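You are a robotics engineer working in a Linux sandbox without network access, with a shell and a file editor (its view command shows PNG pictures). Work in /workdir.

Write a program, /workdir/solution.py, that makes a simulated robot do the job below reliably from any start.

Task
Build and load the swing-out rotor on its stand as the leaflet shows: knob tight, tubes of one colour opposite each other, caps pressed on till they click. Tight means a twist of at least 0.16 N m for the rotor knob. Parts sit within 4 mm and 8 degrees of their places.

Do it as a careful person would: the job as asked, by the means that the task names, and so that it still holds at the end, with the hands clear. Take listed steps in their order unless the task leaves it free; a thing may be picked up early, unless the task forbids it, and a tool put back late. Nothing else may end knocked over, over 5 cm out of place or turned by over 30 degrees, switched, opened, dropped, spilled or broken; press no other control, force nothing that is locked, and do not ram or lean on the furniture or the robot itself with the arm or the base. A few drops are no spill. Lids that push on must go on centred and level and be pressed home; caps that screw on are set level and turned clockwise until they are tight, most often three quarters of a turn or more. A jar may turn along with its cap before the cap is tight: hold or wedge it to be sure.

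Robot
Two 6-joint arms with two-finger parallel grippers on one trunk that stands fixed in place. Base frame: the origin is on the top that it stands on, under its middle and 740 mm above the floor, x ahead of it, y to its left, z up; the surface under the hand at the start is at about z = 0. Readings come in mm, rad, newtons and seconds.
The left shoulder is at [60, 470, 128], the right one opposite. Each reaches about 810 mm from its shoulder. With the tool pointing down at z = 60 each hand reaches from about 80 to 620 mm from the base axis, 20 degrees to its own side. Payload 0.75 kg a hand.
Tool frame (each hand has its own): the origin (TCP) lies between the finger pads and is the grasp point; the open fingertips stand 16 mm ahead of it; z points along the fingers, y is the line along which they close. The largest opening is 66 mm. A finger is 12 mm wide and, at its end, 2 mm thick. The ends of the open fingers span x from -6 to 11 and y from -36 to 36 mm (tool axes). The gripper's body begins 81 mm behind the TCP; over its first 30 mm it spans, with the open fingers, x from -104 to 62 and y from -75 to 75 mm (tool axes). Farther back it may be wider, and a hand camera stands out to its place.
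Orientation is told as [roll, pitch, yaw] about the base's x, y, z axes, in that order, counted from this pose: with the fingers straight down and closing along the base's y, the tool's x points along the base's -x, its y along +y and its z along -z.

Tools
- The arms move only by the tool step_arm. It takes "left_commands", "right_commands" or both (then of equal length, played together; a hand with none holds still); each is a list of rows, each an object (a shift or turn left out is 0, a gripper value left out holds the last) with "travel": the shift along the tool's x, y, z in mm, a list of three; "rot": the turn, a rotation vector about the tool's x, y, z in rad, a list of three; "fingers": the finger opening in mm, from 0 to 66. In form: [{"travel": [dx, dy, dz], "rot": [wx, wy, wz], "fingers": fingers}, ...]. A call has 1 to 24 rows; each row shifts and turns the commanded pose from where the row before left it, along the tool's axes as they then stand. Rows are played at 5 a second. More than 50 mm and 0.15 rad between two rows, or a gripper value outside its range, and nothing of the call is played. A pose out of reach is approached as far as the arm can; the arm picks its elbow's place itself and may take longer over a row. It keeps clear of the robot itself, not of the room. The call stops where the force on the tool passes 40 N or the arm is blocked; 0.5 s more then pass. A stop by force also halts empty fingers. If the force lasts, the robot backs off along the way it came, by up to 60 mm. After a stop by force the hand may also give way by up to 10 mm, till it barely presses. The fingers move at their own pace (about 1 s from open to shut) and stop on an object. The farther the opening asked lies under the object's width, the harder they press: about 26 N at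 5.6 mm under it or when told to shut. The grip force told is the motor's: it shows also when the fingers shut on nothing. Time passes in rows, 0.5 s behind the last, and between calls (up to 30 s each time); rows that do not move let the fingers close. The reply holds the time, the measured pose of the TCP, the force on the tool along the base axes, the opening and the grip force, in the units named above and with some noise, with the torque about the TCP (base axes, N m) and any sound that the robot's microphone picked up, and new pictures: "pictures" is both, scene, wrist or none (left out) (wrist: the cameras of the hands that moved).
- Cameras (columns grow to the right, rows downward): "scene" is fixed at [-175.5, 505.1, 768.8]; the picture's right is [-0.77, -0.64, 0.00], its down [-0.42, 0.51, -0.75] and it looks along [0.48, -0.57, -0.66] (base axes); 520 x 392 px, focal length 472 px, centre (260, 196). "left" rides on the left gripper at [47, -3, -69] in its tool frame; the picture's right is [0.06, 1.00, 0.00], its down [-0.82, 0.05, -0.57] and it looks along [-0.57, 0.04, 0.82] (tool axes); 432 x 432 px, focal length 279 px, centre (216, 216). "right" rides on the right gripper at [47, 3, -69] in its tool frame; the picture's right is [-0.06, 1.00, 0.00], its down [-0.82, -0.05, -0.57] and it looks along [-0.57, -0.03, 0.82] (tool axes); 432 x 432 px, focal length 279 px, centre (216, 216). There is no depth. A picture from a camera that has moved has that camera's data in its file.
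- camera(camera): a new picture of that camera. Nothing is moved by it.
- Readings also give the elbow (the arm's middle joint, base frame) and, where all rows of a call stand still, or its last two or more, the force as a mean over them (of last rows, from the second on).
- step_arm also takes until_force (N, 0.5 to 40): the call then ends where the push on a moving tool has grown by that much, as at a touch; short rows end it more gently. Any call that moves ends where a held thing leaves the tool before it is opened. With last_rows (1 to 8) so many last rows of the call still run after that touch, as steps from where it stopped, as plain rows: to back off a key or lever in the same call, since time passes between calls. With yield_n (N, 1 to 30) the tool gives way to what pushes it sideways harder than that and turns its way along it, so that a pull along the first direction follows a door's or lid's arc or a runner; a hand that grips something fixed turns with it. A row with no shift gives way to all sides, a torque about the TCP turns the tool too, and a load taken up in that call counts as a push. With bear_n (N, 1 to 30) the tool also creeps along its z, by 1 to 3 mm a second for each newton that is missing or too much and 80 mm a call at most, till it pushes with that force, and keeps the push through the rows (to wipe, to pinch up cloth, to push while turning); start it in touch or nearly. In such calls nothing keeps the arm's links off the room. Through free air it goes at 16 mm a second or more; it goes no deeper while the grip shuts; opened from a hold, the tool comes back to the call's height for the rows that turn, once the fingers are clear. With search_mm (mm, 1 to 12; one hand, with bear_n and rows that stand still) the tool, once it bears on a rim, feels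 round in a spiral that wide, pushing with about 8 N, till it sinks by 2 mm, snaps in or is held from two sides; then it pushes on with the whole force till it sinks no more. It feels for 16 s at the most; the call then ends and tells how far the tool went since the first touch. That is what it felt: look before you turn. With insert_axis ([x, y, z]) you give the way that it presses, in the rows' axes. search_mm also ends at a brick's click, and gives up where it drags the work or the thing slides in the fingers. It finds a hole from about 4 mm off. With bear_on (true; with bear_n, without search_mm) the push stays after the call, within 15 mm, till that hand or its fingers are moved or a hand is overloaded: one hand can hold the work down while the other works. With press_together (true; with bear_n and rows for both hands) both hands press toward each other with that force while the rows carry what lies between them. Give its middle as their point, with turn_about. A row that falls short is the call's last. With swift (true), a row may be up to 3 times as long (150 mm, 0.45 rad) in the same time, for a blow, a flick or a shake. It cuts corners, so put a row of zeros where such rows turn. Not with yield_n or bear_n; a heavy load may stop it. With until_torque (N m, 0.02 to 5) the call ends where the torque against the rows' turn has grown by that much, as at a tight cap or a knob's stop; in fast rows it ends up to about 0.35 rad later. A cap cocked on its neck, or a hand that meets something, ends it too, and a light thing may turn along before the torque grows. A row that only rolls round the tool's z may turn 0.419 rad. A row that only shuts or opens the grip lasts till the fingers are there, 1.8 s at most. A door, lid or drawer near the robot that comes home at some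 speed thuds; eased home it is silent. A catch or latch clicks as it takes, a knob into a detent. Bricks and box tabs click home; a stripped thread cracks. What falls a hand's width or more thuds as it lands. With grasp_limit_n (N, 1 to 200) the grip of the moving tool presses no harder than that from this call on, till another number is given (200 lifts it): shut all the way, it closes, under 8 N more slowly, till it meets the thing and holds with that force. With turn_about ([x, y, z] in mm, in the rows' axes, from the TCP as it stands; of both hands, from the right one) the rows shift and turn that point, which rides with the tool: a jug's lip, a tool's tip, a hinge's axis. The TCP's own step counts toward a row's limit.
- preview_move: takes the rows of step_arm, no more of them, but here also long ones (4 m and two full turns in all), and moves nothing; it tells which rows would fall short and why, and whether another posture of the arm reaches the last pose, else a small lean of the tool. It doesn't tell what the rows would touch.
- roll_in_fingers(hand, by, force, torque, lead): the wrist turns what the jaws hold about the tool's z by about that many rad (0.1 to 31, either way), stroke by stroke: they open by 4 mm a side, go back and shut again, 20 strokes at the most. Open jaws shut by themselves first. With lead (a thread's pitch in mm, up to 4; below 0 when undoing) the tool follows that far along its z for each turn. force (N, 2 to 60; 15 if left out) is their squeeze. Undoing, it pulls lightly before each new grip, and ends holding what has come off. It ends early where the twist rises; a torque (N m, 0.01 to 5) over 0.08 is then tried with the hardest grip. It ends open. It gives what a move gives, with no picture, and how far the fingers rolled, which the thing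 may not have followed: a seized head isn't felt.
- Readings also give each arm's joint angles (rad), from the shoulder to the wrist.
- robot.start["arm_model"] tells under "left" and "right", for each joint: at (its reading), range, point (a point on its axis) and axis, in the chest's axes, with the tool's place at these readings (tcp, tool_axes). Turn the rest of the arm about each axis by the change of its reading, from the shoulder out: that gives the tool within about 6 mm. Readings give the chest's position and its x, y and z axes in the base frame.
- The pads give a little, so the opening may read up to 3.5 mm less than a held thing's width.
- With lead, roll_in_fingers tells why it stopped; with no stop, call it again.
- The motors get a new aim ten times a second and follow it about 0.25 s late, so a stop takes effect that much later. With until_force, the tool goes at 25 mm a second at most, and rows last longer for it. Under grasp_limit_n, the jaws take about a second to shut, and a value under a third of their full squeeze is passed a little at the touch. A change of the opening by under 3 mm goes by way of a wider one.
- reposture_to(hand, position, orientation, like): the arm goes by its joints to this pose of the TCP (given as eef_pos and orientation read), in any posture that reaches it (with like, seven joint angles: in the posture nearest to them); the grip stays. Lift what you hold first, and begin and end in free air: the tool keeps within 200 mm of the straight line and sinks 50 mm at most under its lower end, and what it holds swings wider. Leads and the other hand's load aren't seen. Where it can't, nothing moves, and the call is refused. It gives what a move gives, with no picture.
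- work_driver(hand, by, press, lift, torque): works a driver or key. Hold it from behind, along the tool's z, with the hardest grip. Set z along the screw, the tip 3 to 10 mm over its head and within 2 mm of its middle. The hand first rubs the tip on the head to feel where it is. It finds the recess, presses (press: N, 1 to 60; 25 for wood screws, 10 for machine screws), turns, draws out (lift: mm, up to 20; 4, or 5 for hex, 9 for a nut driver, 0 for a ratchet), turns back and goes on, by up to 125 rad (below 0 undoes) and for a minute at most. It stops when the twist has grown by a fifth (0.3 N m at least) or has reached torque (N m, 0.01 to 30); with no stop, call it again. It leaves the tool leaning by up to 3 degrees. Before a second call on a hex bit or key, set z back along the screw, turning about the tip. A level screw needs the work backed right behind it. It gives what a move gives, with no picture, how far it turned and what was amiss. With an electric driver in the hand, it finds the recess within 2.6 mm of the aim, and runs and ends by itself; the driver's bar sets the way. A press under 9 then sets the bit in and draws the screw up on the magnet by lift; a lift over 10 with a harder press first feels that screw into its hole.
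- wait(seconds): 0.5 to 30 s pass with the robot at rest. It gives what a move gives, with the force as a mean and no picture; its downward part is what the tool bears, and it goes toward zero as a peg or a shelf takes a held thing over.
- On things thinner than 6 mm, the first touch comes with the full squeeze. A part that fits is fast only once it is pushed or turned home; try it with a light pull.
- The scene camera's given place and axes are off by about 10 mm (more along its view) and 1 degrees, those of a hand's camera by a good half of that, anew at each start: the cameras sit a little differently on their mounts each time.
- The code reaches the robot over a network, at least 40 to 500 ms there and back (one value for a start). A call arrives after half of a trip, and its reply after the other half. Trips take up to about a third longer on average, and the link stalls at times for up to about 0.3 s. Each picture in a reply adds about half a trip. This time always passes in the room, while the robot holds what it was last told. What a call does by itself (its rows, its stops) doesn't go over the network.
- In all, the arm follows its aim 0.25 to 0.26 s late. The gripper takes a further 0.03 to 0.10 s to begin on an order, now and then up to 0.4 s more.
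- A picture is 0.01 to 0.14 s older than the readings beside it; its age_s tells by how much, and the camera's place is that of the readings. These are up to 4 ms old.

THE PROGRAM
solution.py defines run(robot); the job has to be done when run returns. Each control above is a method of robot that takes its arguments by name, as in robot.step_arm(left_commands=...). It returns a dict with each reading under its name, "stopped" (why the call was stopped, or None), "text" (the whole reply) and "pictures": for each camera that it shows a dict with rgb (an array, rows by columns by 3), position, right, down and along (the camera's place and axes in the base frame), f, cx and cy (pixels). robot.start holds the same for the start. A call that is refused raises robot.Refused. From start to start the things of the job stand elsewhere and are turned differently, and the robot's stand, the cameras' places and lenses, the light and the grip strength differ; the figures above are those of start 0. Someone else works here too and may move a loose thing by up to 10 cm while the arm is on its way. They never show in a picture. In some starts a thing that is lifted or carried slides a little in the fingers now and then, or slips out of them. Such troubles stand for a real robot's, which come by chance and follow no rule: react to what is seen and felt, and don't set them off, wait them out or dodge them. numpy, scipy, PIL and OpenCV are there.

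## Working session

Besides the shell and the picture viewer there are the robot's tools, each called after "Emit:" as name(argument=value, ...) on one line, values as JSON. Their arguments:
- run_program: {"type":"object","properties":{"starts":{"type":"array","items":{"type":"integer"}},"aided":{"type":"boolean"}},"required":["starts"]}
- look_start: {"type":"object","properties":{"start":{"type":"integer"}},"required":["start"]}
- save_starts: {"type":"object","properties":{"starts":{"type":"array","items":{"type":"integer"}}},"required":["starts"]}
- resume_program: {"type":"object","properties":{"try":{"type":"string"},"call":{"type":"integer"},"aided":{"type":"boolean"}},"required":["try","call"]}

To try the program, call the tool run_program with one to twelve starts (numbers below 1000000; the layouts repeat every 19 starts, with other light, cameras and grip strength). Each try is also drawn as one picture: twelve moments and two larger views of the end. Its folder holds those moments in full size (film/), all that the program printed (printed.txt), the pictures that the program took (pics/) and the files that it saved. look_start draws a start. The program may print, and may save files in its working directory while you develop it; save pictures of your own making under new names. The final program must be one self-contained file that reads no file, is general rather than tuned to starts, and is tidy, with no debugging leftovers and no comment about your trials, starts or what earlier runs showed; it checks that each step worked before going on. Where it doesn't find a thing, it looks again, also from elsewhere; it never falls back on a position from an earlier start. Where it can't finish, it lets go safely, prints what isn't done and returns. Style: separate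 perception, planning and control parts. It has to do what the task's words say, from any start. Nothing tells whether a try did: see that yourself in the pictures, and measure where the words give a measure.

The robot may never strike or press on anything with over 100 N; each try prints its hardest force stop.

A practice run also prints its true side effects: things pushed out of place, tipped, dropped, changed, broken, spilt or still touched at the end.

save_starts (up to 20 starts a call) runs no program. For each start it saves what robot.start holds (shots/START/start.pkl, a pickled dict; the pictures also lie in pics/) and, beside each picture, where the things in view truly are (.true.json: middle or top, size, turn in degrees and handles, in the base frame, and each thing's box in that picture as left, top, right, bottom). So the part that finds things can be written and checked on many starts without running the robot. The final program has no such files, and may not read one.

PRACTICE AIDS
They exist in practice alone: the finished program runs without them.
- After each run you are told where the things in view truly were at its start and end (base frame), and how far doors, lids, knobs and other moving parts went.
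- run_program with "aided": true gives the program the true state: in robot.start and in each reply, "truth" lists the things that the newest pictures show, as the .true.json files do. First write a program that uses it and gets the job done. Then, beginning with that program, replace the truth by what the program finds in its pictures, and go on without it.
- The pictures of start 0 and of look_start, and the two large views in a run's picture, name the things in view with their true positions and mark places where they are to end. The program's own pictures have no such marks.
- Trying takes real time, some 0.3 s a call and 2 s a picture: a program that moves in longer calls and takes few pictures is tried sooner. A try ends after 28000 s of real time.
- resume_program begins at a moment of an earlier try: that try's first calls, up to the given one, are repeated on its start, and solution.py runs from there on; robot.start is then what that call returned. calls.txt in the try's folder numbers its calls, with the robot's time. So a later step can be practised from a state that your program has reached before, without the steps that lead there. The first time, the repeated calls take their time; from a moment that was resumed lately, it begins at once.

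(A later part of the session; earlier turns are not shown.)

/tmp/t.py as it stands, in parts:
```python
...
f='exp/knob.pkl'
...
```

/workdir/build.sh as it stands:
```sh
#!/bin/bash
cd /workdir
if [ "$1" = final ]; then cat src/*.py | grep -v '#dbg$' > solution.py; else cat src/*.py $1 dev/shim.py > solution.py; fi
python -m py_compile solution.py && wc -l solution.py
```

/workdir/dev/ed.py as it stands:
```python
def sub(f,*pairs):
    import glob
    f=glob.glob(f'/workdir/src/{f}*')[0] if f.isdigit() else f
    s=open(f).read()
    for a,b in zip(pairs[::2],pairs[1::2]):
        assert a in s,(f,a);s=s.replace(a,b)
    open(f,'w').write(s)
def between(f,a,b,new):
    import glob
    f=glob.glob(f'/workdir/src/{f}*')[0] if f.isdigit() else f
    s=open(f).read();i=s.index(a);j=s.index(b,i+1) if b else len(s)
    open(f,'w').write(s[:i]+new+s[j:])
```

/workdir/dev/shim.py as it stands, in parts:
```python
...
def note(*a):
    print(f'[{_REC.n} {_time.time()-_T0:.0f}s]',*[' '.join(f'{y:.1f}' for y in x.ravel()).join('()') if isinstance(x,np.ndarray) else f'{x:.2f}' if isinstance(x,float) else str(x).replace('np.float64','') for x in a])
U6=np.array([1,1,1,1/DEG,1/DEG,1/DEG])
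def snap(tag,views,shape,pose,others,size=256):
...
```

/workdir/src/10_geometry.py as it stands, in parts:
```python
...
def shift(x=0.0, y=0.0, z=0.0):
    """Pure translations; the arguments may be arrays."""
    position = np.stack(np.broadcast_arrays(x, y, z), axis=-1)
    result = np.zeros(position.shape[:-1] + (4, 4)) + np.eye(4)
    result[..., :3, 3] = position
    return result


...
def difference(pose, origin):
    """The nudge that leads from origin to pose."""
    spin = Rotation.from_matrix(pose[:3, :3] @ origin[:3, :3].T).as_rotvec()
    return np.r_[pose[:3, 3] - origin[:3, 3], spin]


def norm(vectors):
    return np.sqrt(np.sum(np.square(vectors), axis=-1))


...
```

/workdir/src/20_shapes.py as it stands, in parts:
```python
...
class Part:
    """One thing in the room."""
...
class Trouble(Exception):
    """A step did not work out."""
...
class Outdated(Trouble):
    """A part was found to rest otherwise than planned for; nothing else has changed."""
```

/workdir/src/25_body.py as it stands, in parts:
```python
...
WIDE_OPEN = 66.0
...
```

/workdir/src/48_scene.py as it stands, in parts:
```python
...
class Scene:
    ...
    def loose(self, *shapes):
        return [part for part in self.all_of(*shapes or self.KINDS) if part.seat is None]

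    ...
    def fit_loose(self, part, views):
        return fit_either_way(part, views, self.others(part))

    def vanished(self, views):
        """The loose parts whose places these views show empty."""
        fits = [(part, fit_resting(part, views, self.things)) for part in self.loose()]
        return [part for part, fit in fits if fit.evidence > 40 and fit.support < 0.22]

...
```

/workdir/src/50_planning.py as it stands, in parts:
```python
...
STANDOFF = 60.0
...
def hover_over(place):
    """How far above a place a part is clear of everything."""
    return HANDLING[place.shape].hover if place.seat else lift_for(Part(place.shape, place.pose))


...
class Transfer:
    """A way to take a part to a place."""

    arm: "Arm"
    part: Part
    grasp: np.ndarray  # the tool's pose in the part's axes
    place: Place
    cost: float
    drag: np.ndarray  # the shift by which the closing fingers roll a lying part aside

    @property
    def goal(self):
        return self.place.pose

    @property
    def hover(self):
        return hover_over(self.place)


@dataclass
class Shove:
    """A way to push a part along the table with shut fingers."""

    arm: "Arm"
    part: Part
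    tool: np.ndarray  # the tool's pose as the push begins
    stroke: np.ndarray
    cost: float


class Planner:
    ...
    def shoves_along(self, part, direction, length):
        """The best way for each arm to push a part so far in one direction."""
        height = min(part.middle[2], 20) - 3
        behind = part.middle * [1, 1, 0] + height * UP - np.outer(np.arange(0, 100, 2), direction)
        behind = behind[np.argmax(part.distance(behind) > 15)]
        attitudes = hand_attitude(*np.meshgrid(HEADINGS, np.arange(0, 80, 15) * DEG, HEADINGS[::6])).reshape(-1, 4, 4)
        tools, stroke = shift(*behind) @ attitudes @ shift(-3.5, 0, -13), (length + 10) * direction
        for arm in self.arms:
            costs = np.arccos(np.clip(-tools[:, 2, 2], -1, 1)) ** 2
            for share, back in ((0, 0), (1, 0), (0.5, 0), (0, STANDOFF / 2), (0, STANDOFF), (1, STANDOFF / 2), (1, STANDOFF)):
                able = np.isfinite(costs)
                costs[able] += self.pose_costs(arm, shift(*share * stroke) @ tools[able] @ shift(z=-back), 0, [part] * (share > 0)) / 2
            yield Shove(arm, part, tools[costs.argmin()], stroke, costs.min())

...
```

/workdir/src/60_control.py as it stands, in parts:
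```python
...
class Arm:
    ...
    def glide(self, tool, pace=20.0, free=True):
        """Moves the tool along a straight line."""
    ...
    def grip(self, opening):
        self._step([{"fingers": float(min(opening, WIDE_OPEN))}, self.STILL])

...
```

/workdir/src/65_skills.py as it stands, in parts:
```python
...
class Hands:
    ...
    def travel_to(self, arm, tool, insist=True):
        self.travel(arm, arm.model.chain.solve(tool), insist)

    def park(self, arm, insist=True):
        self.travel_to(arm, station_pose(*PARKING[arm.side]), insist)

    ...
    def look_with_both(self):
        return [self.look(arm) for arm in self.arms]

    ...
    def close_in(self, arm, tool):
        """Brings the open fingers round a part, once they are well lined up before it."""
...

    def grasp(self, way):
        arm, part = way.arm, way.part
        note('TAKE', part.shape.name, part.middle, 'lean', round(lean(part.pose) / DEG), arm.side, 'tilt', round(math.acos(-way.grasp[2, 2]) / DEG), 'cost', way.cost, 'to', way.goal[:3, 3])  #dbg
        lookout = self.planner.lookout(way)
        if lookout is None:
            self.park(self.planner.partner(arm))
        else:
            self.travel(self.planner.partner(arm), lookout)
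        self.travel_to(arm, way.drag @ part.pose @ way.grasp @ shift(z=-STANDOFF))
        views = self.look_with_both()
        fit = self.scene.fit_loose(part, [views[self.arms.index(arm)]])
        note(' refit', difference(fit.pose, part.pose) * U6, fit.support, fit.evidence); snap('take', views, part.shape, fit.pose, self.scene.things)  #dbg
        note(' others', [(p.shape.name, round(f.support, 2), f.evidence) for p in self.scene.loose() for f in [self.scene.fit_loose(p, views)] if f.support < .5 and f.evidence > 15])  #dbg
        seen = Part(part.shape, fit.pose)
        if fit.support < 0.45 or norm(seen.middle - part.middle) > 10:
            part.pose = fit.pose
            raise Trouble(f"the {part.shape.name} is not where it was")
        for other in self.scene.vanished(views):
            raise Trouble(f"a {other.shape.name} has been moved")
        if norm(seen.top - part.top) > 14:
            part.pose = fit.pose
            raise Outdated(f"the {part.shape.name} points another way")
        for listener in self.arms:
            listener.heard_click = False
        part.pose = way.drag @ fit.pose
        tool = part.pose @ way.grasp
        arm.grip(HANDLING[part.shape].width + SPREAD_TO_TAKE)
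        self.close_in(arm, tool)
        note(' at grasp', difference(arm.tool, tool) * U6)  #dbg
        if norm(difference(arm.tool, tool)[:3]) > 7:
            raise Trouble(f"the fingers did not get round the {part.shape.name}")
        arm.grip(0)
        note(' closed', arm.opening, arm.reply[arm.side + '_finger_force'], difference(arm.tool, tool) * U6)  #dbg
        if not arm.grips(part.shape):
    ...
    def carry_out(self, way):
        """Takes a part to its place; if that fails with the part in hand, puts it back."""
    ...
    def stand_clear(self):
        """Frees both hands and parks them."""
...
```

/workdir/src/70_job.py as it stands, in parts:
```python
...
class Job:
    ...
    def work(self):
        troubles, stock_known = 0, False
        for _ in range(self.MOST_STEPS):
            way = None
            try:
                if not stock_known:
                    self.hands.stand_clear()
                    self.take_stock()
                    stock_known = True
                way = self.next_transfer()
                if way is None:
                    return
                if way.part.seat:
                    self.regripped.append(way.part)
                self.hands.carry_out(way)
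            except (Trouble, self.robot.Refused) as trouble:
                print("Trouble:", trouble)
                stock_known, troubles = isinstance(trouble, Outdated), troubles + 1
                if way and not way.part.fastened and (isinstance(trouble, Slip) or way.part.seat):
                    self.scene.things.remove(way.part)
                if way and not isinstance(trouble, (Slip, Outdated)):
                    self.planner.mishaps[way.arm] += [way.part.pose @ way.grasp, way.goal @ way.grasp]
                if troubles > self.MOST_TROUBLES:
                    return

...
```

```bash
cd /workdir; cat > /tmp/e.py <<'EOF'
exec(open('/workdir/dev/ed.py').read())
sub('50','''    @property
    def hover(self):
        return hover_over(self.place)
''','''    @property
    def hover(self):
        return hover_over(self.place)

    @property
    def tools(self):
        """The tool's poses where it meets and where it leaves the part."""
        return [self.part.pose @ self.grasp, self.goal @ self.grasp]
''',
'''    tool: np.ndarray  # the tool's pose as the push begins
    stroke: np.ndarray
    cost: float
''','''    tools: list  # the tool's poses where the push begins and where it ends
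    cost: float
''',
'''            yield Shove(arm, part, tools[costs.argmin()], stroke, costs.min())''',
'''            best = tools[costs.argmin()]
            yield Shove(arm, part, [best, shift(*stroke) @ best], costs.min())''')
between('65','''        views = self.look_with_both()
        fit = self.scene.fit_loose(part, [views[self.arms.index(arm)]])''','''        tool = part.pose @ way.grasp''','''        self.check_before_touching(arm, part)
        for listener in self.arms:
            listener.heard_click = False
        part.pose = way.drag @ part.pose
''')
sub('65','''    def grasp(self, way):
''','''    def check_before_touching(self, arm, part):
        """Measures a part from close by, and makes sure that nothing has been moved."""
        views = self.look_with_both()
        fit = self.scene.fit_loose(part, [views[self.arms.index(arm)]])
        note(' refit', difference(fit.pose, part.pose) * U6, fit.support, fit.evidence); snap('take', views, part.shape, fit.pose, self.scene.things)  #dbg
        note(' others', [(p.shape.name, round(f.support, 2), f.evidence) for p in self.scene.loose() for f in [self.scene.fit_loose(p, views)] if f.support < .5 and f.evidence > 15])  #dbg
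        expected, part.pose = Part(part.shape, part.pose), fit.pose
        if fit.support < 0.45 or norm(part.middle - expected.middle) > 10:
            raise Trouble(f"the {part.shape.name} is not where it was")
        for other in self.scene.vanished(views):
            raise Trouble(f"a {other.shape.name} has been moved")
        if norm(part.top - expected.top) > 14:
            raise Outdated(f"the {part.shape.name} points another way")

    def shove(self, way):
        """Pushes a part along the table with shut fingers."""
        arm, (start, end) = way.arm, way.tools
        note('NB SHOVE', way.part.shape.name, way.part.middle, arm.side, (end - start)[:3, 3], way.cost)  #dbg
        self.stand_clear()
        arm.grip(0)
        self.travel_to(arm, start @ shift(z=-STANDOFF))
        self.check_before_touching(arm, way.part)
        self.close_in(arm, start)
        arm.glide(end, 8, free=False)
        arm.glide(end @ shift(z=-STANDOFF))
        self.park(arm)
        arm.grip(WIDE_OPEN)

    def grasp(self, way):
''')
sub('70','''                if way.part.seat:
                    self.regripped.append(way.part)
                self.hands.carry_out(way)
''','''                if isinstance(way, Shove):
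                    self.hands.shove(way)
                    stock_known = False
                else:
                    self.regripped += [way.part] * bool(way.part.seat)
                    self.hands.carry_out(way)
''','''+= [way.part.pose @ way.grasp, way.goal @ way.grasp]''','''+= way.tools''')
EOF
python /tmp/e.py; ./build.sh; cat /tmp/t.py; cat /tmp/t4.py; wc -l /tmp/mc.txt;  grep -E 'FAIL|SHOVE' /tmp/mc.txt; cat dev/mc.py
```

```text
2722 solution.py
exec(open('/workdir/dev/plan.py').read())
f='exp/knob.pkl'
if not os.path.exists(f):
  C=[]
  for run,ns in (('020_start68',(79,260,363,475,563,668,756)),('020_start70',(191,370)),('020_start74',(79,348)),('020_start67',(272,)),('019_start64',(211,))):
    L=readlog(run)
    for n in ns:
        j=state(run,n,L);V=views_between(j,n-77,n);T=[t for e in L[n-77:n] for t in e[2].get('truth') or [] if t['name']=='rotor knob'][-1]
        p=j.scene.all_of(KNOB)[0];print(run,n,p.middle,bool(p.seat));C.append((run,n,T,p.pose,views_of(p,V,14),[(o.shape.name,o.pose) for o in j.scene.others(p) if o.shape.name in SH]))
  pickle.dump(C,open(f,'wb'))
C=pickle.load(open(f,'rb'));I=[]
for run,n,T,pose,V,O in C:
    O=[Part(SH[k],p) for k,p in O];c=np.array(T['centre']);spots=table_grid((c[0]-40,c[0]+40),(c[1]-40,c[1]+40)).reshape(-1,3);out=[]
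    for po in ('upright','inverted','lying','tumbled'):
        S=search(KNOB,po,spots,V,O,2)
        if S: out.append(f'{po[:3]} {S[0].support:.2f} {S[0].merit:.2f} t{lean(S[0].part.pose)/DEG:.0f}')
    print(run,n,T['tilt'],*out);I.append(hitcrop(V[0],Part(KNOB,pose),O,170,half=36))
show(I,7)
exec(open('/workdir/dev/plan.py').read())
for run,n in (('020_start67',1174),('020_start73',1232),('020_start74',530),('020_start68',1629),('019_start57',616)):
    f=f'exp/stuck_{run}.pkl'
    if not os.path.exists(f): L=readlog(run);pickle.dump([(None,None,e[2]) if i in(0,n) else None for i,e in enumerate(L[:n+1])],open(f,'wb'))
    j=state(run,n,pickle.load(open(f,'rb')));p=[p for p in j.scene.loose(*[q.shape for q in j.scene.open_places()]) if p.posture=='lying'][0];G=Grasps(p)
    print(run,p.shape.name,p.middle,p.pose[:3,2],p.perched,[j.planner.taking_costs(a,p,G)[0].min() for a in j.arms])
    if hasattr(j.planner,'shove'):
        t=time.time();s=j.planner.shove(p);print('  ',s and (s.arm.side,s.cost,s.stroke,s.tool[:3,2],s.tool[:3,3]),time.time()-t)
58 /tmp/mc.txt
55 28 bucket lying [ 471 -144] 26 ['bucket'] FAIL take=[np.float64(inf), np.float64(inf)] 21s
exec(open('/workdir/dev/dryplan.py').read().split("def dry(")[0])
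def stage(j,shape,rng):
    """mount everything before `shape`; return a loose part of that shape"""
    S=j.scene
    while True:
        pl=S.open_places();shapes={p.shape for p in pl}
        if shape in shapes and (len([p for p in pl if p.shape is shape])==1 or rng.random()<1/len(pl)): break
        p=max([p for p in pl if not(p.shape is shape and len(S.loose(shape))==1)],key=lambda p:p.pose[0,3]+p.pose[1,3]);q=(S.loose(p.shape) or [None])[0]
        if q is None: q=Part(p.shape,p.pose);S.things.append(q)
        q.pose=p.pose;q.seat=p.seat;q.fastened=True
    for q in S.loose():
        if norm((q.foot-S.stand.foot)[:2])<125 and q.shape is not ROTOR: q.pose=j.planner.resting_places(q)[0].pose
    return S.loose(shape)[0]
def drop(j,part,rng,posture):
    S=j.scene;sh=part.shape;sk=np.vstack([sh.skin]+[s.corners for s in sh.solids[:1]])
    def free(p): return min(t.distance(apply(p,sk)).min() for t in S.things if t is not part)>0.3 and all(t.shape.size>200 if 0 else Part(sh,p).distance(apply(t.pose,t.shape.skin)).min()>0 for t in S.all_of(STAND,*S.KINDS) if t is not part)
    while True:
        c=part.foot+rng.random()*(S.stand.foot-part.foot)+rng.normal(0,50,3);c[2]=0;yaw=rng.uniform(0,6.3)
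        p=shift(*c)@turn('z',yaw)@(sh.lying_poses[rng.integers(len(sh.slopes))]@turn('z',rng.uniform(-.6,.6)) if posture=='lying' else shift(z=sh.height)@turn('y',math.pi))
        if free(p): break
    if posture=='lying' and sh not in (BUCKET,KNOB):
        d=turn('z',yaw)[:3,1]*rng.choice([-1,1])
        for _ in range(int(rng.exponential(100))):
            if not free(shift(*d)@p) or p[0,3]<0: break
            p=shift(*d)@p
    part.pose=p
def trial(a):
    run,name,posture,seed=a;rng=np.random.default_rng(seed);j=JOB(run);P=j.planner;sh=SH[name];T=time.time()
    part=stage(j,sh,rng);drop(j,part,rng,posture);p0=part.middle.round().astype(int);ax=round(bearing(part.pose[:,2])/DEG)
    touch=[t.shape.name for t in j.scene.things if t is not part and t.distance(apply(part.pose,sh.skin)).min()<4]
    for arm in j.arms: arm.joints=arm.model.chain.solve(station_pose(*PARKING[arm.side]));arm.opening=66
    out=[]
    for k in range(12):
        try: w=P.next_transfer(j.scene.open_places())
        except NoWay as e:
            G=Grasps(part);out.append('FAIL take='+str([round(P.taking_costs(arm,part,G)[0].min(),1) for arm in j.arms]));break
        if isinstance(w,Shove): out.append(f'SHOVE{w.arm.side[0]}{w.stroke[:2].round()}{w.cost:.1f}');w.part.pose=shift(*w.stroke-10*unit(w.stroke))@w.part.pose;continue
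        a=w.arm;h=P.partner(a);n=[]
        if PATHS and w.part is part:
            q=P.lookout(w)
            def go(arm,q):
                try: P.path(arm,q)
                except NoWay: n.append('X')
                arm.joints=q
            go(h,q if q is not None else h.model.chain.solve(station_pose(*PARKING[h.side])));S=a.model.chain.solve
            go(a,S(w.drag@w.part.pose@w.grasp@shift(z=-60)));a.joints=S(shift(z=lift_for(w.part))@w.drag@w.part.pose@w.grasp);a.load=w.part;a.hold=inverse(w.grasp);a.opening=HANDLING[w.part.shape].width
            go(a,S(shift(z=w.hover)@w.goal@w.grasp));a.load=None;a.opening=66;a.joints=S(w.goal@w.grasp@shift(z=-60))
        W=lambda p:round(math.acos(np.clip(-(p@w.grasp)[2,2],-1,1))/DEG)
        out.append(f"{w.part.shape.name[:2]}{'*' if w.place.seat is None else ''}" if w.part is not part else f"[{'M' if w.place.seat and not w.place.stopover else Part(sh,w.goal).posture[0]}{a.side[0].upper()} {w.cost:.1f} W{W(part.pose)}>{W(w.goal)} d{norm(w.drag[:3,3]):.0f} s{abs((part.pose@w.grasp)[2,1]):.1f}{''.join(n)}]")
        w.part.pose=w.goal;w.part.seat=None if w.place.stopover else w.place.seat;w.part.fastened=True
        if sh is KNOB and w.part is part and part.posture=='lying': part.pose=shift(*part.middle*[1,1,0])@turn('z',bearing(part.pose[:,2]))@sh.lying_poses[0]
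        if part.seat: break
    print(run[-2:],seed,name,posture,p0[:2],ax,touch,' '.join(out),f'{time.time()-T:.0f}s',flush=True)
    return j,part
def JOB(run):
    f=f'/tmp/job_{run}.pkl'
    if not os.path.exists(f):
        L=readlog(run);n=first_stock(run);pickle.dump([(None,None,e[2]) if i in(0,n) else None for i,e in enumerate(L[:n+1])],open(f+str(os.getpid()),'wb'));os.rename(f+str(os.getpid()),f)
    return state(run,first_stock(run),pickle.load(open(f,'rb')))
PATHS=int(os.environ.get('PATHS',0))
if __name__=='__main__':
    from multiprocessing import Pool
    runs=[os.path.basename(d) for d in sorted(glob.glob('runs/018*'))]
    lo,hi=map(int,sys.argv[1:3])
    def t(a): trial(a)
    Pool(2).map(t,[(runs[s%10],*x.replace('_',' ').split(':'),s) for x in sys.argv[3:] for s in range(lo,hi)],1)
```

```bash
cd /workdir; cat src/30_views.py src/35_fitting.py src/40_calibration.py
```

```text
# ======================================================================================
# Perception: pictures
# ======================================================================================

class ArmModel:
    """Where an arm and its camera truly are, given its joint readings."""

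    # Spread of the joint offsets, the shoulder's pose and the camera's mount.
    SPREAD = np.r_[0.01, 0.01, 0.01, 0.04, 0.04, 0.05,
                   1.5, 1.5, 1.0, 0.007, 0.007, 0.0001,
                   5.0, 5.0, 8.0, 0.012, 0.012, 0.012]

    def __init__(self, start, side):
        self.side = side
        self.readings = Readings(start, side)
        camera = start["pictures"][side]
        axes = Rotation.from_matrix(np.column_stack([camera["right"], camera["down"], camera["along"]]))
        self.told_mount = inverse(self.readings.tool(start)) @ make_pose(axes.as_matrix(), camera["position"])
        self.set_errors(np.zeros(len(self.SPREAD)))
        self.table_colour = np.ones(3)

    def with_errors(self, errors):
        chain = Chain(nudge(self.readings.chain.shoulder, errors[6:12]), errors[:6])
        return chain, nudge(self.told_mount, errors[12:])

    def set_errors(self, errors):
        self.errors = errors
        self.chain, self.mount = self.with_errors(errors)

    def camera_slopes(self, joints):
        """How the camera's pose changes with each error, for a stack of postures."""
        cameras = self.chain.tool(joints) @ self.mount
        slopes = []
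        for step in np.diag(self.SPREAD * 1e-3):
            chain, mount = self.with_errors(self.errors + step)
            moved = chain.tool(joints) @ mount
            spin = Rotation.from_matrix(moved[:, :3, :3] @ cameras[:, :3, :3].transpose(0, 2, 1))
            slopes.append(np.c_[(moved - cameras)[:, :3, 3], spin.as_rotvec()] / step.sum())
        return np.stack(slopes, axis=-1)


# Colours by their brightness, warmth and redness, each as a log ratio to the table's colour.
COLOURS = {
    "table": lambda light, warm, red: (light > -0.9) & (np.abs(warm) < 0.1),
    "milky": lambda light, warm, red: (light > -0.6) & (warm > 0.04) & (warm < 0.18),
    "grey": lambda light, warm, red: (light > -0.6) & (warm > 0.14) & (warm < 0.4),
    "dark": lambda light, warm, red: (light < -0.7) & (np.abs(warm) < 0.4),
    "black": lambda light, warm, red: (light < np.where(warm > 0.15, 0.0, -0.7)) & (np.abs(warm) < 0.4),
    "yellow": lambda light, warm, red: (warm > 0.45) & (red < 0.5),
    "red": lambda light, warm, red: red > 0.6,
    "blue": lambda light, warm, red: warm < -0.3,
}


def finger_corners(opening):
    """The corners of both fingers in tool axes."""
    sections = [(16, -1, 8, 0, 2), (0, -7, 12, 0, 9), (-20, -16, 19, 1, 17), (-48, -28, 28, 3, 24), (-62, -28, 28, 3, 24)]
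    finger = np.array([(x, opening / 2 + y, z) for z, *sizes in sections for x in sizes[:2] for y in sizes[2:]])
    return finger, finger * [1, -1, 1]


def read_pixels(image, pixels):
    column = np.clip(pixels[..., 0] + 0.5, 0, image.shape[1] - 1).astype(int)
    row = np.clip(pixels[..., 1] + 0.5, 0, image.shape[0] - 1).astype(int)
    return image[row, column]


class View:
    """One picture of a hand camera, with the posture that it was taken in."""

    JITTER = np.array([0.15, 0.15, 0.15, 0.0005, 0.0005, 0.0005])

    def __init__(self, model, reply):
        picture = reply["pictures"][model.side]
        self.model = model
        self.rgb = np.ascontiguousarray(picture["rgb"], dtype=np.uint8)
        self.smooth = cv2.GaussianBlur(self.rgb.astype(np.float32), (0, 0), 0.6)
        self.grain = 1.0 + 1.5 * np.percentile(norm(np.diff(self.smooth[:200], axis=1)), 40)
        self.focal = picture["f"]
        self.centre = np.array([picture["cx"], picture["cy"]]) - 0.5
        self.joints = model.readings.joints(reply)
        self.opening = reply[model.side + "_gripper_width"]
        self.jitter = np.zeros(6)
        self.screens = []  # things that blocked the sight at that moment only
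        self.place()

    def place(self):
        """Brings the camera's pose up to date with the arm model."""
        self.camera = nudge(self.model.chain.tool(self.joints) @ self.model.mount, self.jitter)
        self.tool = self.camera @ inverse(self.model.mount)
        self.eye = self.camera[:3, 3]
        self.open_sight = np.zeros(self.rgb.shape[:2], np.uint8)
        self.open_sight[3:-3, 3:-3] = 1
        for corners in finger_corners(self.opening):
            hull = cv2.convexHull(np.round(self.project(apply(self.tool, corners))[0]).astype(np.int32))
            cv2.fillConvexPoly(self.open_sight, hull, 0)
            cv2.polylines(self.open_sight, [hull], True, 0, 9)

    @cached_property
    def edge_fields(self):
        """Each pixel's edge direction, sharp and blurred, as cosine and sine of the doubled angle in per cent."""
        fields = []
        for blur in (0.9, 2.2):
            image = cv2.GaussianBlur(self.smooth, (0, 0), blur)
            slope = (cv2.Sobel(image, -1, 1, 0) + 1j * cv2.Sobel(image, -1, 0, 1)) * (0.5 + blur) / 8
            doubled = np.sum(slope**2, axis=-1)
            strength = np.abs(doubled).astype(np.float32)
            rivals = cv2.GaussianBlur(strength, (0, 0), 2 * blur)
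            doubled *= 100 / (strength + 0.2 * rivals + self.grain**2)
            fields.append(np.dstack([doubled.real, doubled.imag]).round().astype(np.int8))
        return fields

    def has_colour(self, pixels, colour):
        red, green, blue = np.moveaxis(np.log(read_pixels(self.smooth, pixels) / self.model.table_colour + 0.05), -1, 0)
        return COLOURS[colour](green, red - blue, red - green)

    def project(self, points):
        """Pixels and depths of points."""
        local = (points - self.eye) @ self.camera[:3, :3]
        depth = local[..., 2]
        return local[..., :2] / np.maximum(depth, 1.0)[..., None] * self.focal + self.centre, depth

    def shows(self, pixels):
        return read_pixels(self.open_sight, pixels) > 0

    def rays(self, pixels):
        flat = (np.asarray(pixels, float) - self.centre) / self.focal
        return unit(np.concatenate([flat, np.ones_like(flat[..., :1])], axis=-1) @ self.camera[:3, :3].T)

    def pixel_slopes(self, points):
        """How each point's pixel moves with the point (n x 2 x 3)."""
        axes = self.camera[:3, :3].T
        local = (points - self.eye) @ axes.T
        depth = np.maximum(local[:, 2], 1.0)[:, None, None]
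        return self.focal / depth * (axes[:2] - local[:, :2, None] / depth * axes[2])


def nudge_slopes(point_slopes, levers):
    """Turns slopes by a point's place into slopes by the nudge of the body that carries it."""
    levers = levers.reshape(levers.shape[:1] + (1,) * (point_slopes.ndim - 2) + (3,))
    return np.concatenate([point_slopes, np.cross(levers, point_slopes)], axis=-1)


# ======================================================================================
# Perception: fitting a part's outline to the edges in pictures
# ======================================================================================

@dataclass
class Match:
    points: np.ndarray
    slopes: np.ndarray  # how each weighted offset changes as its point moves
    offsets: np.ndarray
    hits: float


@dataclass
class Fit:
    pose: np.ndarray
    support: float  # the share of the outline in view that lies on edges
    evidence: int  # how many outline points were in view
    doubt: np.ndarray  # the standard deviation of each of the six ways to move


def in_the_way(part, others, view):
    """The things that may stand between a camera and a part."""
    eye, along = view.eye, part.middle - view.eye
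    found = list(view.screens)
    for other in others:
        share = np.clip((other.middle - eye) @ along / (along @ along), 0, 1)
        if other is not part and other.shape.opaque and norm(eye + share * along - other.middle) < other.size + part.size * share:
            found.append(other)
    return found


def visible_outline(shape, pose, view, screens):
    """A part's edge points that a view shows, with their pixels and normals."""
    edges = carry_edges(pose, shape.outline(apply(inverse(pose), view.eye)))
    points = edges[:, :3]
    pixels, depth = view.project(points)
    along = view.project(points + edges[:, 3:])[0] - pixels
    seen = view.shows(pixels) & (depth > 20) & (norm(along) * depth > 0.2 * view.focal)
    for screen in screens:
        seen &= ~screen.hides(points, view.eye)
    return points[seen], pixels[seen], unit(along[seen, ::-1] * [1, -1])


def edge_offsets(view, pixels, normals, reach, boldness=0.0):
    """How far along each normal the likeliest edge lies, and how clear it is (0 to 1)."""
    steps = np.arange(-math.ceil(reach) - 1.5, math.ceil(reach) + 1.6, 0.5)
    across = pixels[:, None] + steps[:, None] * normals[:, None]
    profile = sum(cv2.remap(view.smooth, np.float32(across + aside * normals[:, None, ::-1] * [1, -1]), None,
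                            cv2.INTER_CUBIC, borderMode=cv2.BORDER_REPLICATE) for aside in (-1.5, 0, 1.5)) / 3
    slope = norm(profile[:, 2:] - profile[:, :-2])
    before, here, after = slope[:, :-2], slope[:, 1:-1], slope[:, 2:]
    offsets = steps[2:-2] + 0.25 * (after - before) / np.maximum(2 * here - before - after, 1e-6)
    clarity = np.where((here > before) & (here >= after), 1 / (1 + (view.grain * (1 + 3 * boldness) / (here + 1e-6)) ** 2), 0)
    best = np.argmax(clarity * here ** (0.25 + 0.35 * boldness) * np.exp(-(steps[2:-2] / reach) ** 2), axis=1)
    rows = np.arange(len(pixels))
    return np.clip(offsets[rows, best], -reach, reach), clarity[rows, best]


def match_outline(shape, pose, view, screens, slack):
    """Pairs the outline of a part, which may be off by slack mm, with the edges in one view."""
    points, pixels, normals = visible_outline(shape, pose, view, screens)
    if len(points) == 0:
        return Match(points, points, np.zeros(0), 0.0)
    scale = view.focal / np.median(norm(points - view.eye))
    reach = max(slack * scale, 1.5 + 0.5 * scale)
    boldness = np.clip((slack - 4) / 2, 0, 1)  # a rough guess goes by the strong edges rather than the near ones
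    offsets, clarity = edge_offsets(view, pixels, normals, reach, boldness)
    weight = np.sqrt(clarity) / (1 + (offsets / ((0.35 + 0.55 * boldness) * reach)) ** 2) / (0.8 + 0.4 * scale)
    slopes = np.einsum("ni,nij->nj", normals * weight[:, None], view.pixel_slopes(points))
    return Match(points, slopes, offsets * weight, clarity @ np.exp(-(offsets / (0.9 + 0.3 * scale)) ** 2))


def fit_part(part, views, others, spread, pivot=None, slack=4.0):
    """Refines a part's pose. It may shift and turn by about spread, in the axes of the pivot."""
    pivot = part.pose if pivot is None else pivot
    carried = inverse(pivot) @ part.pose
    screens = [in_the_way(part, others, view) for view in views]
    firmness = np.diag(1 / np.maximum(spread, 1e-5) ** 2)
    motion, pose = np.zeros(6), part.pose
    for share, repeats in ((1, 8 if slack > 5.5 else 2), (0.7, 1), (0.5, 1), (0.3, 1), (0.15, 1), (0, 2)):
        for _ in range(repeats):
            matrix, gradient = firmness.copy(), -firmness @ motion
            matches = [match_outline(part.shape, pose, view, own, share * slack) for view, own in zip(views, screens)]
            for match in matches:
                slopes = nudge_slopes(match.slopes @ pivot[:3, :3], apply(inverse(pivot), match.points) - motion[:3])
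                matrix += slopes.T @ slopes
                gradient += slopes.T @ match.offsets
            step = np.linalg.solve(matrix, gradient)
            motion += step
            pose = pivot @ nudge(np.eye(4), motion) @ carried
            if norm(step[:3]) + part.size * norm(step[3:]) < 0.3:
                break
    evidence = sum(len(match.points) for match in matches)
    return Fit(pose, sum(match.hits for match in matches) / max(evidence, 1), evidence, np.sqrt(np.diag(np.linalg.inv(matrix))))


def colour_agreement(part, views, others):
    """The share of a part's visible marks that have its colour."""
    marks, agreeing = apply(part.pose, part.shape.colour_points), []
    for view in views:
        pixels, depth = view.project(marks)
        seen = view.shows(pixels) & (depth > 20)
        for screen in in_the_way(part, others, view):
            seen &= ~screen.hides(marks, view.eye)
        agreeing += list(view.has_colour(pixels[seen], part.shape.colour))
    return np.mean(agreeing) if agreeing else 0.5


def views_of(part, views, most=8):
    """The views that show a part best."""
    showing = []
    for view in views:
        pixels, depth = view.project(apply(part.pose, part.shape.skin))
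        share = np.mean(view.shows(pixels) & (depth > 20))
        if share > 0.3:
            showing.append((norm(part.middle - view.eye) / share**1.5, view))
    return [view for _, view in sorted(showing, key=lambda entry: entry[0])[:most]]


# ======================================================================================
# Perception: self-calibration
# ======================================================================================

def find_features(view):
    grey = cv2.cvtColor(view.rgb, cv2.COLOR_RGB2GRAY)
    grey = cv2.convertScaleAbs(grey, alpha=200 / max(np.percentile(grey, 98), 50))
    finder = cv2.SIFT_create(nfeatures=600, contrastThreshold=0.02, enable_precise_upscale=True)
    keys, codes = finder.detectAndCompute(grey, view.open_sight)
    if codes is None:
        return np.zeros((0, 2)), np.zeros((0, 128), np.float32)
    return np.array([key.pt for key in keys]), np.sqrt(codes / codes.sum(axis=1, keepdims=True))


def match_features(view_a, features_a, view_b, features_b):
    """Index pairs of features that look alike and agree with one motion of the camera."""
    nothing = np.zeros((2, 0), int)
    if min(len(features_a[0]), len(features_b[0])) < 15:
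        return nothing
    distance = np.sqrt(np.maximum(2 - 2 * features_a[1] @ features_b[1].T, 0))
    planes = unit(np.cross(view_a.rays(features_a[0]), view_b.eye - view_a.eye))
    leeway = 0.1 + 15 / max(norm(view_b.eye - view_a.eye), 1)
    distance[np.abs(planes @ view_b.rays(features_b[0]).T) > leeway] = 2
    nearest = np.partition(distance, 1, axis=1)
    a = np.flatnonzero((nearest[:, 0] < 0.75 * nearest[:, 1]) & (nearest[:, 0] < 0.5))
    b = distance[a].argmin(axis=1)
    if len(a) < 15:
        return nothing
    _, fits = cv2.findEssentialMat((features_a[0][a] - view_a.centre) / view_a.focal,
                                   (features_b[0][b] - view_b.centre) / view_b.focal,
                                   np.eye(3), cv2.RANSAC, 0.995, 1 / view_a.focal, 200)
    if fits is None or fits.sum() < 14:
        return nothing
    return np.array([a, b])[:, fits.ravel() > 0]


class Landmarks:
    """Points of the room that several pictures show."""

    def __init__(self, views):
        self.views = views
        features = [find_features(view) for view in views]
        first = np.cumsum([0] + [len(pixels) for pixels, _ in features])
        links = np.hstack([match_features(views[i], features[i], views[j], features[j]) + first[[[i], [j]]]
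                           for i, j in itertools.combinations(range(len(views)), 2)])
        graph = sparse.coo_matrix((np.ones(links.shape[1]), tuple(links)), shape=(first[-1], first[-1]))
        track = connected_components(graph, directed=False)[1]
        owner = np.repeat(np.arange(len(views)), np.diff(first))
        pixels = np.vstack([pixels for pixels, _ in features])
        rays = np.vstack([view.rays(found[0]) for view, found in zip(views, features)])
        eyes = np.array([view.eye for view in views])[owner]
        points, sightings = [], []
        for number in np.flatnonzero(np.bincount(track) >= 3):
            seen = np.flatnonzero(track == number)
            across = np.eye(3) - rays[seen, :, None] * rays[seen, None, :]
            if len(set(owner[seen])) < 0.85 * len(seen) or np.linalg.eigvalsh(across.sum(axis=0))[0] < 0.02:
                continue
            point = np.linalg.solve(across.sum(axis=0), np.einsum("nij,nj->i", across, eyes[seen]))
            seen = seen[norm(unit(point - eyes[seen]) - rays[seen]) < 0.12]
            if len(seen) >= 3 and norm(point - eyes[seen]).min() > 100:
                sightings += [(len(points), index) for index in seen]
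                points.append(point)
        self.points = np.array(points).reshape(-1, 3)
        self.point_of, chosen = np.array(sightings, int).reshape(-1, 2).T
        self.view_of, self.pixels = owner[chosen], pixels[chosen]

    def misses(self):
        """Each sighting's miss in pixels and its slopes by the point."""
        miss, slopes = np.zeros((len(self.pixels), 2)), np.zeros((len(self.pixels), 2, 3))
        for index, view in enumerate(self.views):
            mine = self.view_of == index
            points = self.points[self.point_of[mine]]
            miss[mine] = view.project(points)[0] - self.pixels[mine]
            slopes[mine] = view.pixel_slopes(points)
        return miss, slopes

    def normal_equations(self, tolerance):
        """Least-squares terms for the cameras' nudges, and a function that makes the points follow."""
        miss, by_point = self.misses()
        weight = 1 / (0.4 * np.sqrt(1 + (norm(miss) / tolerance) ** 2))
        miss, by_point = miss * weight[:, None], by_point * weight[:, None, None]
        eyes = np.array([view.eye for view in self.views])
        by_view = -nudge_slopes(by_point, self.points[self.point_of] - eyes[self.view_of])
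        rows = np.arange(len(miss) + 1)
        views = sparse.bsr_matrix((by_view, self.view_of, rows), shape=(miss.size, 6 * len(eyes))).tocsr()
        points = sparse.bsr_matrix((by_point, self.point_of, rows), shape=(miss.size, self.points.size)).tocsr()
        blocks = np.zeros((len(self.points), 3, 3)) + 1e-4 * np.eye(3)
        np.add.at(blocks, self.point_of, by_point.transpose(0, 2, 1) @ by_point)
        order = np.arange(len(blocks) + 1)
        yielding = sparse.bsr_matrix((np.linalg.inv(blocks), order[:-1], order)).tocsr()
        coupling, pull = views.T @ points, points.T @ miss.ravel()

        def follow(step):
            self.points -= (yielding @ (pull + coupling.T @ step)).reshape(-1, 3)

        matrix = (views.T @ views - coupling @ yielding @ coupling.T).toarray()
        return matrix, views.T @ miss.ravel() - coupling @ (yielding @ pull), follow

    def sure_points(self):
        good = np.bincount(self.point_of, norm(self.misses()[0]) < 0.8, len(self.points))
        return self.points[good >= 3]


class Outlines:
    """Parts that stand on the table and that several pictures show."""

    def __init__(self, views, parts, others):
        self.views, self.parts, self.others = views, parts, others

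    def normal_equations(self, tolerance):
        """Least-squares terms for the cameras' nudges, and a function that makes the parts follow."""
        size = 6 * len(self.views)
        matrix, gradient, followers = np.zeros((size, size)), np.zeros(size), []
        for part in self.parts:
            own = np.diag(1 / np.array([10, 10, 0.2, 1e-5, 1e-5, 0.1 if part.shape.period else 1e-5]) ** 2)
            pull, coupling = own[2] * part.foot[2], np.zeros((size, 6))
            for view in views_of(part, self.views, 14):
                match = match_outline(part.shape, part.pose, view, in_the_way(part, self.others, view), tolerance)
                rows = slice(6 * self.views.index(view), 6 * self.views.index(view) + 6)
                by_part = nudge_slopes(match.slopes, match.points - part.foot)
                by_view = -nudge_slopes(match.slopes, match.points - view.eye)
                own += by_part.T @ by_part
                pull -= by_part.T @ match.offsets
                coupling[rows] = by_view.T @ by_part
                matrix[rows, rows] += by_view.T @ by_view
                gradient[rows] -= by_view.T @ match.offsets
            yielding = np.linalg.inv(own)
            matrix -= coupling @ yielding @ coupling.T
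            gradient -= coupling @ yielding @ pull
            followers.append((part, yielding @ pull, yielding @ coupling.T))

        def follow(step):
            for part, drift, response in followers:
                part.pose = nudge(part.pose, -drift - response @ step)

        return matrix, gradient, follow


def calibrate(models, views, sources, tolerances):
    """Adjusts the arm models until all pictures agree about the landmarks and outlines."""
    size = len(ArmModel.SPREAD)
    shared = size * len(models)
    firmness = 1 / np.r_[np.tile(ArmModel.SPREAD, len(models)), np.tile(View.JITTER, len(views))] ** 2
    errors = np.concatenate([model.errors for model in models] + [view.jitter for view in views])
    for tolerance in tolerances:
        matrices, gradients, followers = zip(*[source.normal_equations(tolerance) for source in sources])
        effect = np.zeros((len(views), 6, len(models), size))
        for index, model in enumerate(models):
            own = [view.model is model for view in views]
            effect[own, :, index] = model.camera_slopes(np.array([view.joints for view in views])[own])
        effect = np.hstack([effect.reshape(-1, shared), np.eye(6 * len(views))])
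        step = -np.linalg.solve(effect.T @ sum(matrices) @ effect + np.diag(firmness),
                                effect.T @ sum(gradients) + firmness * errors)
        for follow in followers:
            follow(effect @ step)
        errors = errors + step
        for model, own_errors in zip(models, errors[:shared].reshape(-1, size)):
            model.set_errors(own_errors)
        for view, jitter in zip(views, errors[shared:].reshape(-1, 6)):
            view.jitter = jitter
            view.place()
```

```bash
cd /workdir; cat src/45_search.py
```

```text
# ======================================================================================
# Perception: finding the parts and the bounds of the room
# ======================================================================================

LOG, FLIPS = [], []  #dbg
RACK_FLOOR = 4.5
RACK_HOLES = np.array([(x, 0, 0) for x in (-63, -21, 21, 63)])
# The supports from which a fit is worth a closer look, will do after one, and needs none.
FAINT, CONVINCING, CERTAIN = 0.35, 0.53, 0.62


def table_grid(x_range, y_range, spacing=4.0):
    x, y = np.meshgrid(np.arange(*x_range, spacing), np.arange(*y_range, spacing), indexing="ij")
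    return np.stack([x, y, np.zeros_like(x)], axis=-1)


def learn_table_colour(model, views):
    spots = table_grid((120, 400), (-450, 250), 10).reshape(-1, 3)
    samples = []
    for view in views:
        if view.model is model:
            pixels = view.project(spots)[0]
            samples.append(read_pixels(view.smooth, pixels)[view.shows(pixels)])
    model.table_colour = np.median(np.vstack(samples), axis=0)


class Sight:
    """What a view can show beside and in front of the known things."""

    def __init__(self, view, known):
        self.view = view
        self.screens = [thing for thing in known if thing.shape in (LEAFLET, TRUNK)]
        self.range = view.open_sight * np.uint16(700)
        for thing in sorted(known, key=lambda thing: -norm(thing.middle - view.eye)):
            if thing.shape.opaque and thing not in self.screens:
                for solid in thing.shape.solids:
                    pixels, depth = view.project(apply(thing.pose, solid.corners))
                    if depth.min() > 20:
                        cv2.fillConvexPoly(self.range, cv2.convexHull(np.int32(pixels.round())), int(depth.mean()))
        for balls in view.screens:
            for pixel, depth, radius in zip(*view.project(balls.centres), balls.radii):
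                if depth > radius + 20:
                    cv2.circle(self.range, pixel.round().astype(int).tolist(), round(view.focal * radius / depth), 0, -1)

    def rows(self, points):
        """Which of these points lie in or near the picture, with nothing large before them."""
        view = self.view
        pixels, depth = view.project(points)
        rows = np.flatnonzero((depth > 40) & (depth < 700) & (np.abs(pixels - view.centre).max(axis=1) < 1.1 * view.centre[0]))
        for screen in self.screens:
            rows = rows[~screen.hides(points[rows], view.eye)]
        return rows

    def shows(self, pixels, depth):
        return depth < read_pixels(self.range, pixels)


def colour_share(points, colour, sights):
    """For each row of points, the share of their sightings that have the colour."""
    agreeing, seen = np.zeros(len(points)), np.zeros(len(points))
    for sight in sights:
        rows = sight.rows(points.mean(axis=1))
        pixels, depth = sight.view.project(points[rows])
        shown = sight.shows(pixels, depth)
        agreeing[rows] += np.mean(shown & sight.view.has_colour(pixels, colour), axis=1)
        seen[rows] += np.mean(shown, axis=1)
    return agreeing / (seen + 0.2)


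def edge_score(shape, poses, sights):
    """For each of many poses, how well the edges in the views follow a rough outline."""
    turns_freely = shape is not ROTOR
    eye = [230, 0, shape.height / 2 + 300 * round(poses[:, 2, 2].mean())] if turns_freely else 1000 * UP
    edges = shape.outline(np.array(eye))
    edges = edges[::1 + len(edges) // 70]
    total, seen = np.zeros(len(poses)), np.zeros(len(poses))
    for sight in sights:
        view, rows = sight.view, sight.rows(apply(poses, [[0, 0, shape.height / 2]])[:, 0])
        facing = poses[rows]
        if turns_freely:
            toward = np.einsum("ni,nij->nj", view.eye - facing[:, :3, 3], facing[:, :3, :3])
            facing = facing @ turn("z", np.arctan2(toward[:, 1], toward[:, 0]))
        pixels, depth = view.project(apply(facing, edges[:, :3]))
        along = unit(view.project(apply(facing, edges[:, :3] + edges[:, 3:]))[0] - pixels) @ [1, -1j]
        sharp, blurred = (read_pixels(field, pixels) @ [0.01, 0.01j] for field in view.edge_fields)
        shown = sight.shows(pixels, depth)
        total[rows] -= np.mean(shown * np.real(np.where(depth > 190, sharp, blurred) * along**2), axis=1)
        seen[rows] += np.mean(shown, axis=1)
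    return total / (seen + 0.5)


def resting_poses(shape, posture):
    """The ways in which a part can rest with its middle over the origin."""
    if posture == "lying":
        return np.concatenate([turn("z", np.arange(0, 360, 10) * DEG) @ pose for pose in shape.lying_poses])
    spins = turn("z", np.arange(0, 90, 5 if shape is ROTOR else 90) * DEG)
    if posture == "inverted":
        return spins @ shift(z=shape.height) @ turn("y", math.pi)
    return spins @ shift(z=RACK_FLOOR if shape in TUBES else 0)


def ranked_variants(part, variants, views, others):
    """Several poses of a part, those first whose outline the views bear out best."""
    screens = [in_the_way(part, others, view) for view in views]

    def merit(pose):
        matches = [match_outline(part.shape, pose, view, own, 0) for view, own in zip(views, screens)]
        return sum(match.hits - 0.4 * len(match.points) for match in matches)

    return sorted(variants, key=merit, reverse=True)


def best_variant(part, variants, views, others):
    return ranked_variants(part, variants, views, others)[0]


def fit_resting(part, views, others, slack=6.0, level=0.5):
    """Fits a part that is not held; level is the doubt about the table's height."""
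    lying = part.posture == "lying"
    wobble = 0.04 if part.shape in TUBES else 0.02 if lying else 0
    spread = [10, 10, level, wobble, wobble, 0.2 if lying or part.shape.period else 0]
    return fit_part(part, views, others, [4, 4, 3, 0.07, 0.07, 0.1] if part.perched else spread, shift(*part.middle), slack)


def pin_evidence(part, views, others):
    """How much the views speak for a bucket's pins being where its pose puts them."""
    total = 0.0
    for view in views:
        points, pixels, normals = visible_outline(BUCKET, part.pose, view, in_the_way(part, others, view))
        on_pins = norm(apply(inverse(part.pose), points)[:, :2]) > 20
        if on_pins.any():
            total += np.sum(edge_offsets(view, pixels[on_pins], normals[on_pins], 1.0, boldness=1.0)[1] - 0.35)
    return total


def fit_with_spin(part, views, others, level):
    """Fits a part that is not held, and searches for its spin where that shows only faintly."""
    shape, fit = part.shape, fit_resting(part, views, others, level=level)
    if shape not in (BUCKET, STAND) or fit.support < FAINT:
        return fit
    spins = fit.pose @ turn("z", wrap(np.arange(60) / 60, 1) * shape.period)
    if shape is BUCKET:
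        spun = max(spins, key=lambda pose: pin_evidence(Part(shape, pose), views, others) + 2 * pose[:, 0] @ fit.pose[:, 0])
    else:
        spun = best_variant(part, spins, views, others)
    return fit_resting(Part(shape, spun), views, others, 1.5, level)


def bore_evidence(part, views, others):
    """How much the views speak for a dark bore in an adapter's top; below 0 they show a plain face."""
    points = apply(part.pose, np.vstack([ring(radius, part.shape.height, 8) for radius in (3, 12.5)])[:, :3])
    total = 0.0
    for view in views:
        pixels = view.project(points)[0]
        hidden = any(screen.hides(points, view.eye).any() for screen in in_the_way(part, others, view))
        if unit(view.eye - part.top) @ part.pose[:3, 2] > 0.25 and view.shows(pixels).all() and not hidden:
            bore, rim = np.median(read_pixels(view.smooth, pixels)[:, 1].reshape(2, -1), axis=1) + 1
            total += 35 * np.clip(math.log(rim / bore) - 0.15, -0.15, 0.15)
    return total


def fit_either_way(part, views, others, level=0.5):
    """Fits a part that is not held, and turns it end for end if the views clearly ask for that."""
    shape = part.shape

    def merit(fit):
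        evidence = {ADAPTER: bore_evidence, BUCKET: pin_evidence}.get(shape)
        return evidence(Part(shape, fit.pose), views, others) if evidence else fit.evidence * (fit.support - 0.5)

    def turned(fit):
        return fit_with_spin(Part(shape, fit.pose @ shape.end_for_end), views, others, level)

    fit = fit_with_spin(part, views, others, level)
    if fit.support > FAINT and (shape in (BUCKET, ADAPTER, CAP) or shape is KNOB and (part.posture == "lying" or part.perched)):
        rival = turned(fit)
        if merit(rival) > merit(fit):
            fit = max(fit, turned(rival), key=merit)
        FLIPS.append((shape.name, merit(fit) - merit(rival)))  #dbg
        if merit(rival) > merit(fit) + 3.5:
            return rival
    return fit


@dataclass
class Sighting:
    part: Part
    support: float
    merit: float


def confirm(shape, guess, views, known, level):
    """Takes a roughly found part to its exact pose."""
    views = views_of(Part(shape, guess), views)
    fit = fit_either_way(Part(shape, guess), views, known, level)
    if FAINT < fit.support < CERTAIN + 0.06:
        retries = [fit_resting(Part(shape, shift(*aside) @ fit.pose), views, known, 3, level) for aside in ring(4, 0, 5)[:, :3]]
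        fit = max(fit, *retries, key=lambda fit: fit.support)
    part = Part(shape, fit.pose)
    merit = fit.support * colour_agreement(part, views, known) * fit.evidence / (fit.evidence + 30)
    return Sighting(part, fit.support * min(0.7 + fit.evidence / 120, 1), merit)


def unoccupied(shape, points, known):
    """Whether the known things leave room for the middle of a part at each of these points."""
    gaps = [thing.distance(points) for thing in known if not (shape in TUBES and thing.shape is RACK)]
    return np.min(gaps, axis=0) > min(shape.radius, shape.height / 2, 20) - 4


def pose_scores(shape, poses, sights, most):
    """Scores by colour and edges for those of the poses that match best in colour, and 0 for the others."""
    share = colour_share(apply(poses, shape.colour_points), shape.colour, sights)
    likely = np.argsort(-share)[:min(np.sum(share > 0.35), most)]
    scores = np.zeros(len(poses))
    for rows in np.array_split(likely, 1 + len(likely) // 1500) if len(likely) else ():
        scores[rows] = share[rows] * edge_score(shape, poses[rows], sights)
    return scores


def resting_guesses(shape, posture, spots, sights, known):
    """Poses in which a part may rest on the table, with their scores."""
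    rests = resting_poses(shape, posture)
    core = apply(rests[0], [[0, 0, shape.height / 2]])
    spots = spots[unoccupied(shape, spots + core, known)]
    if shape in TUBES and posture == "lying":
        lids = apply(rests, [np.mean(shape.colour_points, axis=0)])[:, 0]
        rests, core = shift(*-lids[:, :2].T) @ rests, lids[:1] * UP
    if len(rests) > 1:
        spots = spots[colour_share(spots[:, None] + core, shape.colour, sights) > 0.5]
    guesses = []
    for rest in rests:
        poses = shift(*spots.T) @ rest
        scores = pose_scores(shape, poses, sights, 16000 // len(rests))
        guesses.append((poses[scores > 0], scores[scores > 0]))
    return tuple(map(np.concatenate, zip(*guesses)))


def peaks(shape, poses, scores, most):
    """The best scoring poses that lie apart from each other."""
    middles, scores = apply(poses, [[0, 0, shape.height / 2]])[:, 0], scores.copy()
    found = []
    while len(found) < most and scores.max(initial=0) > 0.08:
        found.append(scores.argmax())
        scores[norm(middles - middles[found[-1]]) < 1.5 * shape.radius] = 0
    return found


def tumbled_guesses(shape, spots, sights, known):
    """Poses in which a part may lean on or lie over other things, with their scores."""
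    chance = np.random.default_rng(len(sights))
    cloud = spots[chance.integers(len(spots), size=300000)] + np.outer(chance.uniform(4, 160, 300000), UP)
    gaps = np.min([thing.distance(cloud) for thing in known], axis=0)
    cloud = cloud[(gaps > 3) & (gaps < 1.7 * shape.height + shape.radius)]
    weights = colour_share(cloud[:, None], shape.colour, sights) ** 8 + 1e-9
    poses = shift(*chance.choice(cloud, 40000, p=weights / weights.sum()).T)
    poses[:, :3, :3] = Rotation.from_quat(chance.normal(size=(len(poses), 4))).as_matrix()
    poses = poses @ shift(*-chance.choice(shape.colour_points, len(poses)).T)
    middle = shift(z=shape.height / 2)

    def scores_of(poses, most):
        return pose_scores(shape, poses, sights, most) * unoccupied(shape, (poses @ middle)[:, :3, 3], known)

    def climb(family, scores):
        for spread in (6, 4, 2.5, 1.5):
            steps = chance.normal(0, spread, (400, 6)) / np.repeat([1, 0.6 * max(shape.height, 2 * shape.radius)], 3)
            steps[:8] = 0
            parents = itertools.cycle(family[np.argsort(-scores)[:8]] @ middle)
            family = np.array([nudge(parent, step) for parent, step in zip(parents, steps)]) @ inverse(middle)
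            scores = scores_of(family, 300)
        return family[scores.argmax()], scores.max()

    scores, middles = scores_of(poses, 5000), (poses @ middle)[:, :3, 3]
    guesses = [climb(poses, scores * (norm(middles - middles[index]) < 25)) for index in peaks(shape, poses, 2 * scores, 6)]
    return np.array([pose for pose, _ in guesses]).reshape(-1, 4, 4), np.array([score for _, score in guesses])


def search(shape, posture, spots, views, known, most, level=0.5):
    """Looks for parts of one kind over spots of the table; returns the sightings, the best first."""
    sights = [Sight(view, known) for view in views]
    if posture == "tumbled":
        poses, scores = tumbled_guesses(shape, spots, sights, known)
    else:
        poses, scores = resting_guesses(shape, posture, spots, sights, known)
    sightings = [confirm(shape, poses[index], views, known, level) for index in peaks(shape, poses, scores, most)]
    LOG.extend((shape.name, posture, *s.part.middle.round().astype(int).tolist(), round(scores[i], 2), round(s.merit, 2), round(s.support, 2), round(lean(s.part.pose) / DEG)) for s, i in zip(sightings, peaks(shape, poses, scores, most)))  #dbg
    return sorted((sighting for sighting in sightings if sighting.support > FAINT), key=lambda sighting: -sighting.merit)


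def find_leaflet(stand, landmarks, views):
    """The leaflet leans behind the stand and carries most of the landmarks."""
    printed = landmarks[(landmarks[:, 0] > stand.foot[0] + 60) & (np.abs(landmarks[:, 1] - stand.foot[1]) < 250)]
    guess = shift(np.median(printed @ LEAFLET_SLANT[:3, 0]) / LEAFLET_SLANT[0, 0], stand.foot[1])
    fits = [fit_part(Part(LEAFLET, guess @ shift(y=aside)), views, [], [5, 30, 0, 0, 0, 0.05], slack=12)
            for aside in (-36, -18, 0, 18, 36)]
    return Part(LEAFLET, max(fits, key=lambda fit: fit.support).pose)


def find_walls(leaflet, views):
    """The walls behind the leaflet and to its right begin where the table's colour ends."""
    walls = []
    for heading, span in ((0, (-420, -230)), (-90, (-300, 60))):
        frame = leaflet.pose @ turn("z", heading * DEG)
        strips = table_grid((0, 800), span, 4)[:, ::4]
        share = colour_share(apply(frame, strips), "table", [Sight(view, [leaflet]) for view in views])
        walls.append(Part(WALL, frame @ shift(strips[np.argmax(np.cumsum(share - 0.35)), 0, 0])))
    return walls


def find_rack(tubes, views):
    """The rack, from the tubes that stand in it."""
    feet = np.array([tube.foot for tube in tubes]) * [1, 1, 0]
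    poses = np.array([shift(*feet[0]) @ turn("z", angle * DEG) @ shift(*-hole) for angle in range(0, 180, 2) for hole in RACK_HOLES])
    misses = np.array([cdist(feet, holes).min(axis=1).max() for holes in apply(poses, RACK_HOLES)])
    rack = Part(RACK, poses[misses.argmin()])
    views = views_of(rack, views)
    rack.pose = best_variant(rack, poses[misses < misses.min() + 2], views, tubes)
    rack.pose = fit_resting(rack, views, tubes).pose
    return rack
```

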